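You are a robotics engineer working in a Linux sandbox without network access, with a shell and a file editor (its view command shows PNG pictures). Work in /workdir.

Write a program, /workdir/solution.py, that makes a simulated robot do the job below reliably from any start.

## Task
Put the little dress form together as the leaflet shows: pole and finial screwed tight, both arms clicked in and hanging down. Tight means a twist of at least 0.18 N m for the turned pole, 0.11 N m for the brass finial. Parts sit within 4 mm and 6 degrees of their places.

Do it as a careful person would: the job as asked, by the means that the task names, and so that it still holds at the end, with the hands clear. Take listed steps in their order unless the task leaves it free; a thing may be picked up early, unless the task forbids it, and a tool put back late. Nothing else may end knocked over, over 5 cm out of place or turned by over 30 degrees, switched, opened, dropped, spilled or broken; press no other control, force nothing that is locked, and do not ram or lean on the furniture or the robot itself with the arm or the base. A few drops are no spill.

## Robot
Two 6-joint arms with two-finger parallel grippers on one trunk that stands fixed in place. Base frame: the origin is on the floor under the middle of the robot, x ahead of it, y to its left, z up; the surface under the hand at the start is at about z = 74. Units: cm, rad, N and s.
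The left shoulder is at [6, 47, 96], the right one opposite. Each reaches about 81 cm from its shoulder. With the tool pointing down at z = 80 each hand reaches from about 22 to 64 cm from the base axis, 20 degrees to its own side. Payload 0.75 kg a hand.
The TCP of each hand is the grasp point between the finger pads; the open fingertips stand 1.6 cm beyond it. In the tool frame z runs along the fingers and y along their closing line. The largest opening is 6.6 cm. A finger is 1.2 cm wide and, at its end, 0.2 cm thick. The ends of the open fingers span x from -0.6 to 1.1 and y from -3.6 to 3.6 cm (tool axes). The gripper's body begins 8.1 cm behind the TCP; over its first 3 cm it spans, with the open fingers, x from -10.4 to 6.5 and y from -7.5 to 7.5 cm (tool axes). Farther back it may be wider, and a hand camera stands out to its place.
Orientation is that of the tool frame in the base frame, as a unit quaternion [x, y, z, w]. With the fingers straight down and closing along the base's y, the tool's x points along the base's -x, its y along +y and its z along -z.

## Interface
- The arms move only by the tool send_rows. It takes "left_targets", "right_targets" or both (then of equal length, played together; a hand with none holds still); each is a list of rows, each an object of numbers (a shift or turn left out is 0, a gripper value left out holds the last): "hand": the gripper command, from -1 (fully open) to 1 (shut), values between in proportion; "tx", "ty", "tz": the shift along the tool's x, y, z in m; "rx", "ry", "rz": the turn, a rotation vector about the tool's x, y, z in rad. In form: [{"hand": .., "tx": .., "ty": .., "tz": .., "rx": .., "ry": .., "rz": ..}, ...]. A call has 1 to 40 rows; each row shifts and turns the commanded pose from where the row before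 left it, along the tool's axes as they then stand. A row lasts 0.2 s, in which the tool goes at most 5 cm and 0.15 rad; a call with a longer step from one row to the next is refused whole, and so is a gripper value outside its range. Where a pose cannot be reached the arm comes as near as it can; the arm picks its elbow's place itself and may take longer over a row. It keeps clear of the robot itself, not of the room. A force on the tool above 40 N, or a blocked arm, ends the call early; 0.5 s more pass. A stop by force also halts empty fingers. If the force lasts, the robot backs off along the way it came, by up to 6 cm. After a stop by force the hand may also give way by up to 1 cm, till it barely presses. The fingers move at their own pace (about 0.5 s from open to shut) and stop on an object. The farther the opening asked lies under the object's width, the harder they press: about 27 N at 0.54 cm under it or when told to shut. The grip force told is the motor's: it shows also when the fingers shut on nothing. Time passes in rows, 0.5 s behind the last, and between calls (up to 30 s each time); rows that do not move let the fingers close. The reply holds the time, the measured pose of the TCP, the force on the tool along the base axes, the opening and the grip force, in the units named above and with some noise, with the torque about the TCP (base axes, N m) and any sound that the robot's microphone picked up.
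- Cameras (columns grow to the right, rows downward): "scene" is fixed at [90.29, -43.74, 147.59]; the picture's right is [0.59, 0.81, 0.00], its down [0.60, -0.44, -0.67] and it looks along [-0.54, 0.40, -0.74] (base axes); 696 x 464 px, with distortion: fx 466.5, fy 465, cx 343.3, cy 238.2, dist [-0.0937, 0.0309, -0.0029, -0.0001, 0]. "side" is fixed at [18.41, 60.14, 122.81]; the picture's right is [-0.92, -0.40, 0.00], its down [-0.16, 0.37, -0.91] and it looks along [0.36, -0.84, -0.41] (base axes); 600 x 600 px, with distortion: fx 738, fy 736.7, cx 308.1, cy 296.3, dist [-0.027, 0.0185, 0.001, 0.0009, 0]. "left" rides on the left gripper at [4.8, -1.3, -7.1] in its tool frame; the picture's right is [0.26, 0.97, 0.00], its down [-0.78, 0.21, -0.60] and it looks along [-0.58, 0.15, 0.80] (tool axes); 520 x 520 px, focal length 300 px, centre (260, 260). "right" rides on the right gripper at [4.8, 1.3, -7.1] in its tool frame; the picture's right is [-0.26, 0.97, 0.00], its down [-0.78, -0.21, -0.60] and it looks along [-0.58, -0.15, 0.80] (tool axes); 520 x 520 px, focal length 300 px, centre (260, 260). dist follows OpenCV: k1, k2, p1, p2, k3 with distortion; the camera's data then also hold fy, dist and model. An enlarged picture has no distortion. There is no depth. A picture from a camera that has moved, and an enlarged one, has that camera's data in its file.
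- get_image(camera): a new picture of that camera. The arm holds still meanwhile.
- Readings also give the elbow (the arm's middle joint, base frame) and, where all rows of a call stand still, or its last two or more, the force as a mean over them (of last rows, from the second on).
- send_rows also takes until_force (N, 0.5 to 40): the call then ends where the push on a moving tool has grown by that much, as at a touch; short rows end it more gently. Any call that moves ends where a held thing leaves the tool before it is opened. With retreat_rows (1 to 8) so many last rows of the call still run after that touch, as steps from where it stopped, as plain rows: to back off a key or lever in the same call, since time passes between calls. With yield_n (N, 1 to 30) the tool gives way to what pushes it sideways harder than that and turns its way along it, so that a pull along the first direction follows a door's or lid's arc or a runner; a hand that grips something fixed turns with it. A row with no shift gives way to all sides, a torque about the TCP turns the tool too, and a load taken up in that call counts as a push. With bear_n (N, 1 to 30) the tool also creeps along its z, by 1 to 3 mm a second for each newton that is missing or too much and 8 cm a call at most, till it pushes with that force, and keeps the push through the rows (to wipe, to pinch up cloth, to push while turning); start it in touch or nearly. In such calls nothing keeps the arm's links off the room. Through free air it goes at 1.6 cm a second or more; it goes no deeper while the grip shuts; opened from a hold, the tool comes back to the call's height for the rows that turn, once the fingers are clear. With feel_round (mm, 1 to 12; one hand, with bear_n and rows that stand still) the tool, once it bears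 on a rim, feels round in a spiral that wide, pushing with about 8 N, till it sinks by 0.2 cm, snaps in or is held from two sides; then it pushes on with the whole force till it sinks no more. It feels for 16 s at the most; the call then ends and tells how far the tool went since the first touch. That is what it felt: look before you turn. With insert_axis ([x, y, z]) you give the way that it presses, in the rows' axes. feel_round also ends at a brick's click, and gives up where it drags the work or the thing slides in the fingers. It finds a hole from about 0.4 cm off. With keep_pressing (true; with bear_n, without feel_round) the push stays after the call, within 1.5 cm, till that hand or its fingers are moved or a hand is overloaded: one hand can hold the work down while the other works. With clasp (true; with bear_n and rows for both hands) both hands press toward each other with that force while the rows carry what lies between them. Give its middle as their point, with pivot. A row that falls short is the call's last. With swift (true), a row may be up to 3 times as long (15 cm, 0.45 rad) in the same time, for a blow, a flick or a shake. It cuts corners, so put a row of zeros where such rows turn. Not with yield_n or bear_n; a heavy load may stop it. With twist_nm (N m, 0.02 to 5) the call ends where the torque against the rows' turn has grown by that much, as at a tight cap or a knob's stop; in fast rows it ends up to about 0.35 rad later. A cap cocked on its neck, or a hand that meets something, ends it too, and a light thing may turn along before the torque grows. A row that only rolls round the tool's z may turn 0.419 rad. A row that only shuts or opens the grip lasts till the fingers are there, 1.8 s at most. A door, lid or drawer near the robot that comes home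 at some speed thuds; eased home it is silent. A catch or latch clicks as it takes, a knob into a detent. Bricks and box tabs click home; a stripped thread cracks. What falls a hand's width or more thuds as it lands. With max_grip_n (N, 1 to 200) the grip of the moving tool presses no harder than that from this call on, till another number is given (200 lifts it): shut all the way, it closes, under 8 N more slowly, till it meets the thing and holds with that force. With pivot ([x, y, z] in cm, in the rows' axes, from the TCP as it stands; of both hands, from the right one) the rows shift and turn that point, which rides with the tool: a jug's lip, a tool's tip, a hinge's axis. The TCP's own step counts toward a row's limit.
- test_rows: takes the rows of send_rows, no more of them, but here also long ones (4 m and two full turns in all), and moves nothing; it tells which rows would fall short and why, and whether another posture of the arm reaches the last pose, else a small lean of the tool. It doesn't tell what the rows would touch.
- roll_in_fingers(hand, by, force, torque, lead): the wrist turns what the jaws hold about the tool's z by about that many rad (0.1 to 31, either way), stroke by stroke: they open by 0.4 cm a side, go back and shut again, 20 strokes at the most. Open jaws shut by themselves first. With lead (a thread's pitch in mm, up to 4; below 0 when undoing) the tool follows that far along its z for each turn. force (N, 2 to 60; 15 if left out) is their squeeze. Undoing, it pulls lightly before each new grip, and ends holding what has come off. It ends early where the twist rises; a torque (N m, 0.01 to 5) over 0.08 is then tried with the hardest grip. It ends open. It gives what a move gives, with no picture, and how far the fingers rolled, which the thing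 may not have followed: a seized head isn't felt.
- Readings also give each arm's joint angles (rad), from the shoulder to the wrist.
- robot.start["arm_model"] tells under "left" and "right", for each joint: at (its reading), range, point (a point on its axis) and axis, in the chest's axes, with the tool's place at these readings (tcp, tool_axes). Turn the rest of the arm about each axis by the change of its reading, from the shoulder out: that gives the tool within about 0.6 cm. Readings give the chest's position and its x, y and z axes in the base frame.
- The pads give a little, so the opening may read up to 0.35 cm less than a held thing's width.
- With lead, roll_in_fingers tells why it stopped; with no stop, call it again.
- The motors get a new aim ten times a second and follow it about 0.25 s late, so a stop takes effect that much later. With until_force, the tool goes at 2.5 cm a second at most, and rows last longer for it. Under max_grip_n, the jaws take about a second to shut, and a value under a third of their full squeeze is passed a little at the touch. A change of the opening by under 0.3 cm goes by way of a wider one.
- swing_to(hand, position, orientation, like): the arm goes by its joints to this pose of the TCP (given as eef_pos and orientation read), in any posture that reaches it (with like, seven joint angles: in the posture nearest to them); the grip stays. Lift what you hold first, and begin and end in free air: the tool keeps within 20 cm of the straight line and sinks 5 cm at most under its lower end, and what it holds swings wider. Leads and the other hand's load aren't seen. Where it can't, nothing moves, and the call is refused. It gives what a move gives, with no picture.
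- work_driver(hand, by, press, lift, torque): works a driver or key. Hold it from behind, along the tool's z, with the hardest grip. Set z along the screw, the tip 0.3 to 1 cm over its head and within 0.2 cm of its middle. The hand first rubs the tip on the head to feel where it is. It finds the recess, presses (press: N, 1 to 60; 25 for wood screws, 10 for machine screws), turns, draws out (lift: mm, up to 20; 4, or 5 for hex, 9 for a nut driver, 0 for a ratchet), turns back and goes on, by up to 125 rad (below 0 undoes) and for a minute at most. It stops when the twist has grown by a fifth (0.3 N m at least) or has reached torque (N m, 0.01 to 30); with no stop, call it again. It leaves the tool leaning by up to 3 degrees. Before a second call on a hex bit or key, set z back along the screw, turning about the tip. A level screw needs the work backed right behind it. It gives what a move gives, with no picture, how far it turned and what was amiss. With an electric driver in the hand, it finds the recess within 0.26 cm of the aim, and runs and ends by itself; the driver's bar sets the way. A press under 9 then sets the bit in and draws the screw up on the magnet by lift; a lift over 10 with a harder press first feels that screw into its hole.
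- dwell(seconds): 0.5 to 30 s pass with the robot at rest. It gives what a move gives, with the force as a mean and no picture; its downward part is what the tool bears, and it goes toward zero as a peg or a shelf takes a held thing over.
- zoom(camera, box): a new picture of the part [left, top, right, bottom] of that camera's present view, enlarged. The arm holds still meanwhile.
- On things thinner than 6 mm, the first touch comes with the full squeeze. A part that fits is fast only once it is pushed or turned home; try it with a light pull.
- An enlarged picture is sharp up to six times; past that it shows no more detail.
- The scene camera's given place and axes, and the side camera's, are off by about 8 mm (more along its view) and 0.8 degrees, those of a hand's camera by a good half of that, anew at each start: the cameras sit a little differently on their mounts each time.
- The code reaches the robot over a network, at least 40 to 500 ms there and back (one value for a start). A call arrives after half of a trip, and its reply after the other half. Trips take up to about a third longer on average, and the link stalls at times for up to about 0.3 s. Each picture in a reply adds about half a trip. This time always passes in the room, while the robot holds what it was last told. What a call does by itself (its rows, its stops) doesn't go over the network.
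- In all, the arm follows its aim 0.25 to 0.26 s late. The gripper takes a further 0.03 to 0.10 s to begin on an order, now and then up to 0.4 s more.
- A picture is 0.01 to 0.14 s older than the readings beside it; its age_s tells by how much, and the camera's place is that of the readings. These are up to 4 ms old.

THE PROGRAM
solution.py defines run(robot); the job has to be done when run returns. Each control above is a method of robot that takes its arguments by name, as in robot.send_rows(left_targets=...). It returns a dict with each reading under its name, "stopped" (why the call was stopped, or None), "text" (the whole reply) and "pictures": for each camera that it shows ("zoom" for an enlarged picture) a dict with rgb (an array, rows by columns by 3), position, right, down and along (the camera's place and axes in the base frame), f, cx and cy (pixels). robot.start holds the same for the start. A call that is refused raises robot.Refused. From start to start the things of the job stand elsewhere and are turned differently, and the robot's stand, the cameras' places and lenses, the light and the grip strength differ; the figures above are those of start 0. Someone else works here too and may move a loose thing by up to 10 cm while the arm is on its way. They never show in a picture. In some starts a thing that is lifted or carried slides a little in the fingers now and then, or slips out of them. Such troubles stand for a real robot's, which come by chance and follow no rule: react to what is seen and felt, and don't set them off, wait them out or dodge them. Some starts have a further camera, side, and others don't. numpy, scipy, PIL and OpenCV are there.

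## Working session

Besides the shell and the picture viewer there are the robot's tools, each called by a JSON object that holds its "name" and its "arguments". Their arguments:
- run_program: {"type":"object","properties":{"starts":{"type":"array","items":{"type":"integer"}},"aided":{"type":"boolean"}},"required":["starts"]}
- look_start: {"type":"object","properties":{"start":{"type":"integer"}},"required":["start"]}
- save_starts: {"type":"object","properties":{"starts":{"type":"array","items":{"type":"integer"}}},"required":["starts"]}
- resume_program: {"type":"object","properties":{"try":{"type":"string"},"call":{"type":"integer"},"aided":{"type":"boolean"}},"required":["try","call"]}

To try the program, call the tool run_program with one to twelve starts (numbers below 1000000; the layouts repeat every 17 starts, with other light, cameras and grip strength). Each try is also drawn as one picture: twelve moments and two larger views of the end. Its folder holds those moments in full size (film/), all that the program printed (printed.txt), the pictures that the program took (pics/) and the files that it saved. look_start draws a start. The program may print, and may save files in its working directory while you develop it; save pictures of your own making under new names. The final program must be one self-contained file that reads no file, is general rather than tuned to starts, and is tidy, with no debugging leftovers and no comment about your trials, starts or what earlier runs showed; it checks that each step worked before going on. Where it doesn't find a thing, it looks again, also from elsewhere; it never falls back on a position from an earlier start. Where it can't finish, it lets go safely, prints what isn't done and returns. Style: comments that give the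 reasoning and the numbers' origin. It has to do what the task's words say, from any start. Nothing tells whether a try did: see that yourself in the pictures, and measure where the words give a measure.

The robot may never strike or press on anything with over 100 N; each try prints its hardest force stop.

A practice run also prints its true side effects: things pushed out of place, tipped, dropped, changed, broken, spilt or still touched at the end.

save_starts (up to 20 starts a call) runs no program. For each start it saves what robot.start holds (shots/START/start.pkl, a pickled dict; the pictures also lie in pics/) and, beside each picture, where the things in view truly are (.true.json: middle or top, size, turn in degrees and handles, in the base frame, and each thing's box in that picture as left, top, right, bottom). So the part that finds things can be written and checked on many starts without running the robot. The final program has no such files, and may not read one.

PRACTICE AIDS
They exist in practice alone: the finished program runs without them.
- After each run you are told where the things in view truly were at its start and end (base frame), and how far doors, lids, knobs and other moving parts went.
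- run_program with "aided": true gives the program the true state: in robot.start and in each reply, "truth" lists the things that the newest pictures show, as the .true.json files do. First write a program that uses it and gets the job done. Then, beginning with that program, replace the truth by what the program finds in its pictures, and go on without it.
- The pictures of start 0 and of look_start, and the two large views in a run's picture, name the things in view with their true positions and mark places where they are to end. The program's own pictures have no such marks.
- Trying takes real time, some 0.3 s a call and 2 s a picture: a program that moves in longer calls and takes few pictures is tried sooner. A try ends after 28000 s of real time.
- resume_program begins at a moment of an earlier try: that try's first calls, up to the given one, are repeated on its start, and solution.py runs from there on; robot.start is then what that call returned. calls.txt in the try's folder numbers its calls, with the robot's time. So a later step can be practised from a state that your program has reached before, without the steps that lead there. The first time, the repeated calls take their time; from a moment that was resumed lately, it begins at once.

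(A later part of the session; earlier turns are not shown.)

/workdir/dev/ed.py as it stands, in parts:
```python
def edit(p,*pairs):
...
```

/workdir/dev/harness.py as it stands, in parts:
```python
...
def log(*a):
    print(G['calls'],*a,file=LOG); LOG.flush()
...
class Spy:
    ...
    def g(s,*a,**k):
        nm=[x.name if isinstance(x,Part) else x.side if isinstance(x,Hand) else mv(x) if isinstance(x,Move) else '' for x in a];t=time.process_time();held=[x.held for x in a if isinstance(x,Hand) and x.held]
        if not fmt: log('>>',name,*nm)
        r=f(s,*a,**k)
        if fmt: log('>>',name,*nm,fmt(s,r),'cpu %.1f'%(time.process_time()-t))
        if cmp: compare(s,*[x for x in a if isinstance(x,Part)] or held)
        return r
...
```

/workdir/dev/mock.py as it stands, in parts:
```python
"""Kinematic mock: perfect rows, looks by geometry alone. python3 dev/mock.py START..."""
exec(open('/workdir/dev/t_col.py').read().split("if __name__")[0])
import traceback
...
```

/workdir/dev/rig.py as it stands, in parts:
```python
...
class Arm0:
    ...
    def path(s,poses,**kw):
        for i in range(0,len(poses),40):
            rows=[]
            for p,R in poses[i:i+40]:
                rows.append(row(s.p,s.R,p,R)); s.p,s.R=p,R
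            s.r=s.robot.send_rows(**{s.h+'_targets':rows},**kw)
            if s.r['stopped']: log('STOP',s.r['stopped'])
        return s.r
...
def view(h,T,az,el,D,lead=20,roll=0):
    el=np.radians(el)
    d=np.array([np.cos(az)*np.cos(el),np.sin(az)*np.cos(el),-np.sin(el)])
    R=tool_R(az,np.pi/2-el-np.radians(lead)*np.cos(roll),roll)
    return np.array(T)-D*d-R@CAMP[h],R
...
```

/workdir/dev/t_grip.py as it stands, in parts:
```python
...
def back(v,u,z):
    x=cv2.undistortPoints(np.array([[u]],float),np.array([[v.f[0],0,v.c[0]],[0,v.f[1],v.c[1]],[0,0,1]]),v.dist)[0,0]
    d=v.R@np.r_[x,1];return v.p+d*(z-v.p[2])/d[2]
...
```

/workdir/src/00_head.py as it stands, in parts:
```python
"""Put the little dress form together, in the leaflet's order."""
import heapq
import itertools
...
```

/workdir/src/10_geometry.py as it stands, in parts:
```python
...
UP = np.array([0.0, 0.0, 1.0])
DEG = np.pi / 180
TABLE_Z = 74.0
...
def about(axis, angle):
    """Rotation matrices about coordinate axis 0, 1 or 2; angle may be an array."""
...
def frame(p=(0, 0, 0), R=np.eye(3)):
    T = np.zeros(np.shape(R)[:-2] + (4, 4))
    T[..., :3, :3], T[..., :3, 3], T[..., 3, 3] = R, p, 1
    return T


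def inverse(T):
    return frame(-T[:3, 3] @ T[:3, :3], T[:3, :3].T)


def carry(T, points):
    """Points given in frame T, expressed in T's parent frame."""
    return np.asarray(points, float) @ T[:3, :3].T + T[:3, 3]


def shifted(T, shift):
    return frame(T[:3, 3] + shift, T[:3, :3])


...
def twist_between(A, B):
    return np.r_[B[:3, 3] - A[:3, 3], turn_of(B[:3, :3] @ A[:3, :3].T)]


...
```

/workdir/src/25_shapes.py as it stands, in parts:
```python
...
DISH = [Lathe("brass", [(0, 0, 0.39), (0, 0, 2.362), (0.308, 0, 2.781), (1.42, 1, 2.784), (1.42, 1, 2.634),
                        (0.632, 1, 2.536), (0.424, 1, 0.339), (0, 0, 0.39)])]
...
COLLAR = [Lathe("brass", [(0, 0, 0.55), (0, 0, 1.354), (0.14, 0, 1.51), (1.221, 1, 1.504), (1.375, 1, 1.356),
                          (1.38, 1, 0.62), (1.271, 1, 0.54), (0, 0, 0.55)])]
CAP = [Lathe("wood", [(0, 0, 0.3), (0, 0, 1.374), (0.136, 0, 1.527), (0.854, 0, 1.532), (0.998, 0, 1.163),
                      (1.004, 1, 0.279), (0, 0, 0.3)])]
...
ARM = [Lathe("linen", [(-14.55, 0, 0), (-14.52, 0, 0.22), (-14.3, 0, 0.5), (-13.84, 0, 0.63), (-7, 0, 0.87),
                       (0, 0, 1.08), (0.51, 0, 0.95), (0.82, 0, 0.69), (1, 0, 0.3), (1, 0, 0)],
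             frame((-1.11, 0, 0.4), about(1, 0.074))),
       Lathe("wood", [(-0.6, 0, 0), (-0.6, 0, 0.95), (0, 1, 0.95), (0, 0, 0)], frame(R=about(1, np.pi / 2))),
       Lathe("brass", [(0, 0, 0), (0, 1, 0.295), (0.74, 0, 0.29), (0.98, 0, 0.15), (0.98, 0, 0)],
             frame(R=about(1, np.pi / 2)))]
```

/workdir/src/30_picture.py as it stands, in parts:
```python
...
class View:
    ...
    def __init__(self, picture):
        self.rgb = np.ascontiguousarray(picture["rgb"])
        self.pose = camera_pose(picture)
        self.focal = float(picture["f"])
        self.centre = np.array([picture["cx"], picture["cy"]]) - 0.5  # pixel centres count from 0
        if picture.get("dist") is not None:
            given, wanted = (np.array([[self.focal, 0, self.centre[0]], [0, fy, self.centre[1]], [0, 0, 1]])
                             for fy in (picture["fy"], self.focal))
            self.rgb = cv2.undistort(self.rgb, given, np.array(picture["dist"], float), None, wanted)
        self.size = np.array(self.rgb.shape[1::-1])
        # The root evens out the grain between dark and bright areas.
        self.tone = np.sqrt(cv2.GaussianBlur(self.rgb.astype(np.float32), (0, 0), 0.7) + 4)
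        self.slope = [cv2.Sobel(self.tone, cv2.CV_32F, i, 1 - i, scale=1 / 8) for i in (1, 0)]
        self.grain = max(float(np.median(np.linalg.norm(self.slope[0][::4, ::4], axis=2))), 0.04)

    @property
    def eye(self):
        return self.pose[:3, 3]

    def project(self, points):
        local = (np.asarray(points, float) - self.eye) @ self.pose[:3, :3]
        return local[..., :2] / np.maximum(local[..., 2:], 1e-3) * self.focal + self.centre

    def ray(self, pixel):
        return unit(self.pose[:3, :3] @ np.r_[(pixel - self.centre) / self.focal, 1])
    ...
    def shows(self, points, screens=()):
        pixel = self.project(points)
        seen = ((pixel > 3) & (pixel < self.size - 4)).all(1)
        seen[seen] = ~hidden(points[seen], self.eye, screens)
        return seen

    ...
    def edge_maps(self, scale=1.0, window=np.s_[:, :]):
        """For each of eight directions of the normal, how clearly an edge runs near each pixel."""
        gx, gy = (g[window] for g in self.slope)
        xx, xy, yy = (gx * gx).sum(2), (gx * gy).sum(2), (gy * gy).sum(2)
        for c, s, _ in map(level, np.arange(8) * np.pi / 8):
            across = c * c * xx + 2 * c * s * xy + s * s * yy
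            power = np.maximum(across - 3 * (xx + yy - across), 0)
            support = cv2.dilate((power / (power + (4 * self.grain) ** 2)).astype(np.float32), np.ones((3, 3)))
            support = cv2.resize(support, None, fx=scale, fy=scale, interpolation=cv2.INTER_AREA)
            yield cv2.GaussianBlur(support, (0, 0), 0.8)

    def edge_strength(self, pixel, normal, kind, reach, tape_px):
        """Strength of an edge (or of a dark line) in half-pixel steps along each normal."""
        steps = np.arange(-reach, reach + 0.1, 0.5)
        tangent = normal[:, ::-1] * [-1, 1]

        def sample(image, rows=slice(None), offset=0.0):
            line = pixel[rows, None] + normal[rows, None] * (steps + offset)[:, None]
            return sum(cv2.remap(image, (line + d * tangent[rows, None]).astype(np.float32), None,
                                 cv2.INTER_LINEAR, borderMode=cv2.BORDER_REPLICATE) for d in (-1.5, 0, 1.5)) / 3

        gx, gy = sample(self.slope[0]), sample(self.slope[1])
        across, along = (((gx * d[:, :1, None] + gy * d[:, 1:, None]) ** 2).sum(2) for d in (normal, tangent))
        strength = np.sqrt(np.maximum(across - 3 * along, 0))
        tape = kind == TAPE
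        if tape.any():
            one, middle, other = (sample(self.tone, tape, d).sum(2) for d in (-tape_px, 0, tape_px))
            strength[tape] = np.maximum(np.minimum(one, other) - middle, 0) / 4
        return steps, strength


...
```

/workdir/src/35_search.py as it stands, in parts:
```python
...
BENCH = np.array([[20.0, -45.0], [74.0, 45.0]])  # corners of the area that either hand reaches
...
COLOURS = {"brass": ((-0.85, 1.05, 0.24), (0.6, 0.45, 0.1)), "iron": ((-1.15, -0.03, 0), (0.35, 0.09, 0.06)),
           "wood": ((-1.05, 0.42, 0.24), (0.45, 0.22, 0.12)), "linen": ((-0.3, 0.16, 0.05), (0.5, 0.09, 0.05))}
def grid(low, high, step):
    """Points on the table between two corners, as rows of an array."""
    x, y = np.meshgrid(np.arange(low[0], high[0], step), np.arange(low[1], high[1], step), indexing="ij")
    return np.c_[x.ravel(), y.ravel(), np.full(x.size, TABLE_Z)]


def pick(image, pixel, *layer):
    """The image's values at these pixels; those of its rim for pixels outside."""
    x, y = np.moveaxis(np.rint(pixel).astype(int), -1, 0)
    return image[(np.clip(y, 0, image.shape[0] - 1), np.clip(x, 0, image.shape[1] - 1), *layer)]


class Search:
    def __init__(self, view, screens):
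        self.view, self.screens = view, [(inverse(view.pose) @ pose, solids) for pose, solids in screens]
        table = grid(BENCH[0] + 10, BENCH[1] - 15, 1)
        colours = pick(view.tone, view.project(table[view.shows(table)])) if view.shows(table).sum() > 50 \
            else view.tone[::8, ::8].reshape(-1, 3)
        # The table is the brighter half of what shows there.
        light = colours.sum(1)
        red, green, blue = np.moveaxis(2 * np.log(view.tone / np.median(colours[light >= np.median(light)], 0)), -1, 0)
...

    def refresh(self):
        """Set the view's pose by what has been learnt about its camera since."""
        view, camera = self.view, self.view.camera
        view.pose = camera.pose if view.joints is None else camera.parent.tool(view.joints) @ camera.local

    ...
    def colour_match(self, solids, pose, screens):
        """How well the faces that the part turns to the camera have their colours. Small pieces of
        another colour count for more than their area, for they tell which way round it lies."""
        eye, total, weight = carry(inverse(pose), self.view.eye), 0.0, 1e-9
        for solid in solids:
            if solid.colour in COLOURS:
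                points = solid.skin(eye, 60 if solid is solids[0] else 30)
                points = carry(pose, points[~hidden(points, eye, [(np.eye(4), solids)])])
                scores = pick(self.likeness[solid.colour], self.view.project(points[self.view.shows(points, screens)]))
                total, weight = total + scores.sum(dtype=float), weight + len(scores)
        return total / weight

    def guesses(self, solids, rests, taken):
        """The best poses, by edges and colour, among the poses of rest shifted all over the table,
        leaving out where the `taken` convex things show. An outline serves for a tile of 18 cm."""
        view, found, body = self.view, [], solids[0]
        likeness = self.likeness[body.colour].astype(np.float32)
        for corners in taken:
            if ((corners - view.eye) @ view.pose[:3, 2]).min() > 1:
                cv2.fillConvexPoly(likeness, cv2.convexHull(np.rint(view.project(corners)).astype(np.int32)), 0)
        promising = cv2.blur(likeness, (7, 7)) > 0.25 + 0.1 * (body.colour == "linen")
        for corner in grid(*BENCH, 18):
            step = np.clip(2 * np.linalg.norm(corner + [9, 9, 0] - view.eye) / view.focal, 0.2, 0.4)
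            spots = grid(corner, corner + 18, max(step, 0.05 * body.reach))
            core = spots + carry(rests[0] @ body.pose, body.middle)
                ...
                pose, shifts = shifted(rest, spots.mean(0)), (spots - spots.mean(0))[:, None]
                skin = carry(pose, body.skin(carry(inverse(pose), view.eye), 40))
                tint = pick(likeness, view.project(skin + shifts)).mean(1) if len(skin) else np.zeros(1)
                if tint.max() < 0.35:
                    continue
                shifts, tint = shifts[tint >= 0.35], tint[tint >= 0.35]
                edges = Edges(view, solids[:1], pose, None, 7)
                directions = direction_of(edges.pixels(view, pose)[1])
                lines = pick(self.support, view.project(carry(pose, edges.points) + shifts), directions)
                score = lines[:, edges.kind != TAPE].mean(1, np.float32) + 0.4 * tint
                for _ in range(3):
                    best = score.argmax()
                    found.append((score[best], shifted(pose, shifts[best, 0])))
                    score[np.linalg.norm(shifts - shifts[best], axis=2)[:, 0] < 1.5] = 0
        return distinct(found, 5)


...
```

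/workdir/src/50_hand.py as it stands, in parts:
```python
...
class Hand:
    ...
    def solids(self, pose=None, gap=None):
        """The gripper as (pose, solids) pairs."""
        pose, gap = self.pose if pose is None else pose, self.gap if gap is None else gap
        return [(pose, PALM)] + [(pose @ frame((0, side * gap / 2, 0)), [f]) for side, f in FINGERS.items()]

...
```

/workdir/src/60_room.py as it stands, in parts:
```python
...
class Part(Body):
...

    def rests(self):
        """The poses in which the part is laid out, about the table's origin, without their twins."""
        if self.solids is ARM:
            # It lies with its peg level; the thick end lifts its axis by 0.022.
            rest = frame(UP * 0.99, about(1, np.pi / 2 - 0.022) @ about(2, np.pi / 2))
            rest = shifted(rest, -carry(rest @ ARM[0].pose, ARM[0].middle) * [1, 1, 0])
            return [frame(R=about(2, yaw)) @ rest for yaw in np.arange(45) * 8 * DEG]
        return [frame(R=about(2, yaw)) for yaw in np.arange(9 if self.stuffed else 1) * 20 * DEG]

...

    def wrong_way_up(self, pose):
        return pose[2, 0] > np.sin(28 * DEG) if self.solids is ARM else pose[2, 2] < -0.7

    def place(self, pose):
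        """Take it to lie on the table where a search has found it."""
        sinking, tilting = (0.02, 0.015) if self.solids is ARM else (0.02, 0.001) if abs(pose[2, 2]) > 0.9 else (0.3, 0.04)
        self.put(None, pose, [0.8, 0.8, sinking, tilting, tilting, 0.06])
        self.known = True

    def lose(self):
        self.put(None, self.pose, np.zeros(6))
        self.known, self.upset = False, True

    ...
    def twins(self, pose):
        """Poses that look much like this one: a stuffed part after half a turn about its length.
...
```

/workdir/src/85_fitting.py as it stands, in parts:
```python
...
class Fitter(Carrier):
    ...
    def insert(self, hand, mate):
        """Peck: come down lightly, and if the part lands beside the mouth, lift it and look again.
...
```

```bash
cd /workdir; cat src/00_head.py; cat > /tmp/e2.py <<'E'
import sys; sys.path.insert(0,'/workdir/dev')
from ed import edit
edit('src/30_picture.py',
(('        # The root evens out the grain','    @property\n    def eye'),'''        tone = self.tone()
        self.light = tone.sum(2)
        # Many views are kept at a time, so the slopes are stored as short integers, in thousandths.
        self.slope = [np.rint(cv2.Sobel(tone, cv2.CV_32F, i, 1 - i, scale=1000 / 8)).astype(np.int16) for i in (1, 0)]
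        self.grain = max(float(np.median(np.linalg.norm(self.slope[0][::4, ::4] / 1000, axis=2))), 0.04)

    def tone(self):
        """The root evens out the grain between dark and bright areas."""
        return np.sqrt(cv2.GaussianBlur(self.rgb.astype(np.float32), (0, 0), 0.7) + 4)

    def slopes(self, window=np.s_[:, :]):
        return [slope[window] / np.float32(1000) for slope in self.slope]

'''),
('gx, gy = (g[window] for g in self.slope)','gx, gy = self.slopes(window)'),
('''borderMode=cv2.BORDER_REPLICATE) for d in (-1.5, 0, 1.5)) / 3

        gx, gy = sample(self.slope[0]), sample(self.slope[1])''','''borderMode=cv2.BORDER_REPLICATE) / np.float32(3) for d in (-1.5, 0, 1.5))

        gx, gy = (sample(slope) / 1000 for slope in self.slope)'''),
('sample(self.tone, tape, d).sum(2)','sample(self.light, tape, d)'))
edit('src/35_search.py',
(('class Search:','    def refresh('),'''@functools.lru_cache(2)
def outline_maps(view):
    """Print and wood grain have edges of all directions, which count for nothing."""
    support = np.dstack(list(view.edge_maps()))
    return support - 0.6 * np.sort(support, 2)[..., 2:3]


class Search:
    def __init__(self, view, screens):
        self.view, self.screens = view, [(inverse(view.pose) @ pose, solids) for pose, solids in screens]
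        table, tone = grid(BENCH[0] + 10, BENCH[1] - 15, 1), view.tone()
        table = table[view.shows(table)]
        colours = pick(tone, view.project(table)) if len(table) > 50 else tone[::8, ::8].reshape(-1, 3)
        # The table is the brighter half of what shows there.
        light = colours.sum(1)
        red, green, blue = np.moveaxis(2 * np.log(tone / np.median(colours[light >= np.median(light)], 0)), -1, 0)
        shade = np.dstack([(red + green + blue) / 3, red - blue, red - green])
        self.likeness = {name: np.rint(255 * np.exp(-0.5 * (((shade - mean) / sd) ** 2).sum(2))).astype(np.uint8)
                         for name, (mean, sd) in COLOURS.items()}
        gradient = np.sqrt(sum((g ** 2).sum(2) for g in view.slopes()))
        plain = (shade[..., 0] > -0.6) & (np.abs(shade[..., 1] - 0.03) < 0.14) & (gradient < 0.25 + 3 * view.grain)
        self.plain = cv2.erode(cv2.medianBlur(plain.astype(np.uint8), 3), np.ones((5, 5), np.uint8)) > 0

'''),
('total + scores.sum(dtype=float), weight','total + scores.sum(dtype=float) / 255, weight'),
('self.likeness[body.colour].astype(np.float32)','self.likeness[body.colour] / np.float32(255)'),
('pick(self.support, view','pick(outline_maps(view), view'))
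edit('src/00_head.py',('import heapq','import functools\nimport heapq'))
edit('src/60_room.py',
(('    def rests(self):','    def wrong_way_up('),'''    def all_round(self, pose, count):
        """The pose set down with its middle over the table's origin, in so many turns."""
        middle = carry(pose @ self.solids[0].pose, self.solids[0].middle)
        pose = shifted(pose, -np.r_[middle[:2], carry(pose, self.points)[:, 2].min()])
        return [frame(R=about(2, yaw)) @ pose for yaw in np.arange(count) * 2 * np.pi / count]

    def rests(self):
        """The poses in which the part is laid out, about the table's origin, without their twins."""
        if self.solids is ARM:
            # It lies with its peg level; the thick end lifts its axis by 0.022.
            rest = frame(UP * 0.99, about(1, np.pi / 2 - 0.022) @ about(2, np.pi / 2))
            rest = shifted(rest, -carry(rest @ ARM[0].pose, ARM[0].middle) * [1, 1, 0])
            return [frame(R=about(2, yaw)) @ rest for yaw in np.arange(45) * 8 * DEG]
        return [frame(R=about(2, yaw)) for yaw in np.arange(9 if self.stuffed else 1) * 20 * DEG]

    def falls(self):
        """The same for a part that has fallen: a flat one upside down, a long one on its side, the
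        torso on its front or back. The top sinks by the angle at which two rims touch the table."""
        ways = {"turned pole": [(4, 90)], "brass finial": [(-12, 90)], "linen torso": [(-1, 90), (5, -90)],
                "pin dish": [(90, 0)], "neck cap": [(90, 0)]}
        return [self.all_round(frame(R=about(1, (90 + sunk) * DEG) @ about(2, spin * DEG)), 1 if sunk == 90 else 45)
                for sunk, spin in ways.get(self.name, ())]

    def leanings(self):
        """And for one that has come to rest propped on another, by steps of its tilt."""
        flat = self.solids in (DISH, COLLAR, CAP)
        lying = self.falls() + [self.rests()] * (flat or self.solids is ARM)
        tilts = (0.3, 0.7) if flat else (-0.2, 0.2) if self.heavy else (-0.45, -0.2, 0.2, 0.45)
        return [self.all_round(frame(R=about(1, tilt)) @ poses[0], 12 if flat else 45) for poses in lying for tilt in tilts]

'''),
(('    def place(self, pose):','    def lose('),'''    def place(self, pose):
        """Take it to lie where a search has found it. Its height and tilt are sure only if it lies as laid out."""
        laid_out = min(np.abs(twist_between(pose, twin)[2:5]).max() for twin in self.twins(
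            shifted(frame(R=about(2, self.yaw(pose))) @ self.rests()[0], UP * TABLE_Z))) < 0.03
        self.known = True

'''))
E
echo
```

```text
"""Put the little dress form together, in the leaflet's order."""
import heapq
import itertools
import re
from collections import namedtuple

import cv2
import numpy as np
from scipy.spatial import ConvexHull
from scipy.spatial.transform import Rotation
```

```bash
cd /workdir; wc -l src/*; cat /tmp/e2.py
```

```text
    10 src/00_head.py
   133 src/10_geometry.py
   148 src/20_solids.py
    36 src/25_shapes.py
   198 src/30_picture.py
   100 src/35_search.py
   118 src/40_belief.py
   296 src/50_hand.py
   351 src/60_room.py
   260 src/70_sight.py
   334 src/80_skills.py
   126 src/82_survey.py
   207 src/84_carrying.py
   135 src/85_fitting.py
   109 src/87_screwing.py
   127 src/89_hanging.py
   129 src/95_job.py
  2817 total
import sys; sys.path.insert(0,'/workdir/dev')
from ed import edit
edit('src/30_picture.py',
(('        # The root evens out the grain','    @property\n    def eye'),'''        tone = self.tone()
        self.light = tone.sum(2)
        # Many views are kept at a time, so the slopes are stored as short integers, in thousandths.
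        self.slope = [np.rint(cv2.Sobel(tone, cv2.CV_32F, i, 1 - i, scale=1000 / 8)).astype(np.int16) for i in (1, 0)]
        self.grain = max(float(np.median(np.linalg.norm(self.slope[0][::4, ::4] / 1000, axis=2))), 0.04)

    def tone(self):
        """The root evens out the grain between dark and bright areas."""
        return np.sqrt(cv2.GaussianBlur(self.rgb.astype(np.float32), (0, 0), 0.7) + 4)

    def slopes(self, window=np.s_[:, :]):
        return [slope[window] / np.float32(1000) for slope in self.slope]

'''),
('gx, gy = (g[window] for g in self.slope)','gx, gy = self.slopes(window)'),
('''borderMode=cv2.BORDER_REPLICATE) for d in (-1.5, 0, 1.5)) / 3

        gx, gy = sample(self.slope[0]), sample(self.slope[1])''','''borderMode=cv2.BORDER_REPLICATE) / np.float32(3) for d in (-1.5, 0, 1.5))

        gx, gy = (sample(slope) / 1000 for slope in self.slope)'''),
('sample(self.tone, tape, d).sum(2)','sample(self.light, tape, d)'))
edit('src/35_search.py',
(('class Search:','    def refresh('),'''@functools.lru_cache(2)
def outline_maps(view):
    """Print and wood grain have edges of all directions, which count for nothing."""
    support = np.dstack(list(view.edge_maps()))
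    return support - 0.6 * np.sort(support, 2)[..., 2:3]


class Search:
    def __init__(self, view, screens):
        self.view, self.screens = view, [(inverse(view.pose) @ pose, solids) for pose, solids in screens]
        table, tone = grid(BENCH[0] + 10, BENCH[1] - 15, 1), view.tone()
        table = table[view.shows(table)]
        colours = pick(tone, view.project(table)) if len(table) > 50 else tone[::8, ::8].reshape(-1, 3)
        # The table is the brighter half of what shows there.
        light = colours.sum(1)
        red, green, blue = np.moveaxis(2 * np.log(tone / np.median(colours[light >= np.median(light)], 0)), -1, 0)
        shade = np.dstack([(red + green + blue) / 3, red - blue, red - green])
        self.likeness = {name: np.rint(255 * np.exp(-0.5 * (((shade - mean) / sd) ** 2).sum(2))).astype(np.uint8)
                         for name, (mean, sd) in COLOURS.items()}
        gradient = np.sqrt(sum((g ** 2).sum(2) for g in view.slopes()))
        plain = (shade[..., 0] > -0.6) & (np.abs(shade[..., 1] - 0.03) < 0.14) & (gradient < 0.25 + 3 * view.grain)
        self.plain = cv2.erode(cv2.medianBlur(plain.astype(np.uint8), 3), np.ones((5, 5), np.uint8)) > 0

'''),
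('total + scores.sum(dtype=float), weight','total + scores.sum(dtype=float) / 255, weight'),
('self.likeness[body.colour].astype(np.float32)','self.likeness[body.colour] / np.float32(255)'),
('pick(self.support, view','pick(outline_maps(view), view'))
edit('src/00_head.py',('import heapq','import functools\nimport heapq'))
edit('src/60_room.py',
(('    def rests(self):','    def wrong_way_up('),'''    def all_round(self, pose, count):
        """The pose set down with its middle over the table's origin, in so many turns."""
        middle = carry(pose @ self.solids[0].pose, self.solids[0].middle)
        pose = shifted(pose, -np.r_[middle[:2], carry(pose, self.points)[:, 2].min()])
        return [frame(R=about(2, yaw)) @ pose for yaw in np.arange(count) * 2 * np.pi / count]

    def rests(self):
        """The poses in which the part is laid out, about the table's origin, without their twins."""
        if self.solids is ARM:
            # It lies with its peg level; the thick end lifts its axis by 0.022.
            rest = frame(UP * 0.99, about(1, np.pi / 2 - 0.022) @ about(2, np.pi / 2))
            rest = shifted(rest, -carry(rest @ ARM[0].pose, ARM[0].middle) * [1, 1, 0])
            return [frame(R=about(2, yaw)) @ rest for yaw in np.arange(45) * 8 * DEG]
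        return [frame(R=about(2, yaw)) for yaw in np.arange(9 if self.stuffed else 1) * 20 * DEG]

    def falls(self):
        """The same for a part that has fallen: a flat one upside down, a long one on its side, the
        torso on its front or back. The top sinks by the angle at which two rims touch the table."""
        ways = {"turned pole": [(4, 90)], "brass finial": [(-12, 90)], "linen torso": [(-1, 90), (5, -90)],
                "pin dish": [(90, 0)], "neck cap": [(90, 0)]}
        return [self.all_round(frame(R=about(1, (90 + sunk) * DEG) @ about(2, spin * DEG)), 1 if sunk == 90 else 45)
                for sunk, spin in ways.get(self.name, ())]

    def leanings(self):
        """And for one that has come to rest propped on another, by steps of its tilt."""
        flat = self.solids in (DISH, COLLAR, CAP)
        lying = self.falls() + [self.rests()] * (flat or self.solids is ARM)
        tilts = (0.3, 0.7) if flat else (-0.2, 0.2) if self.heavy else (-0.45, -0.2, 0.2, 0.45)
        return [self.all_round(frame(R=about(1, tilt)) @ poses[0], 12 if flat else 45) for poses in lying for tilt in tilts]

'''),
(('    def place(self, pose):','    def lose('),'''    def place(self, pose):
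        """Take it to lie where a search has found it. Its height and tilt are sure only if it lies as laid out."""
        laid_out = min(np.abs(twist_between(pose, twin)[2:5]).max() for twin in self.twins(
            shifted(frame(R=about(2, self.yaw(pose))) @ self.rests()[0], UP * TABLE_Z))) < 0.03
        self.known = True

'''))
```

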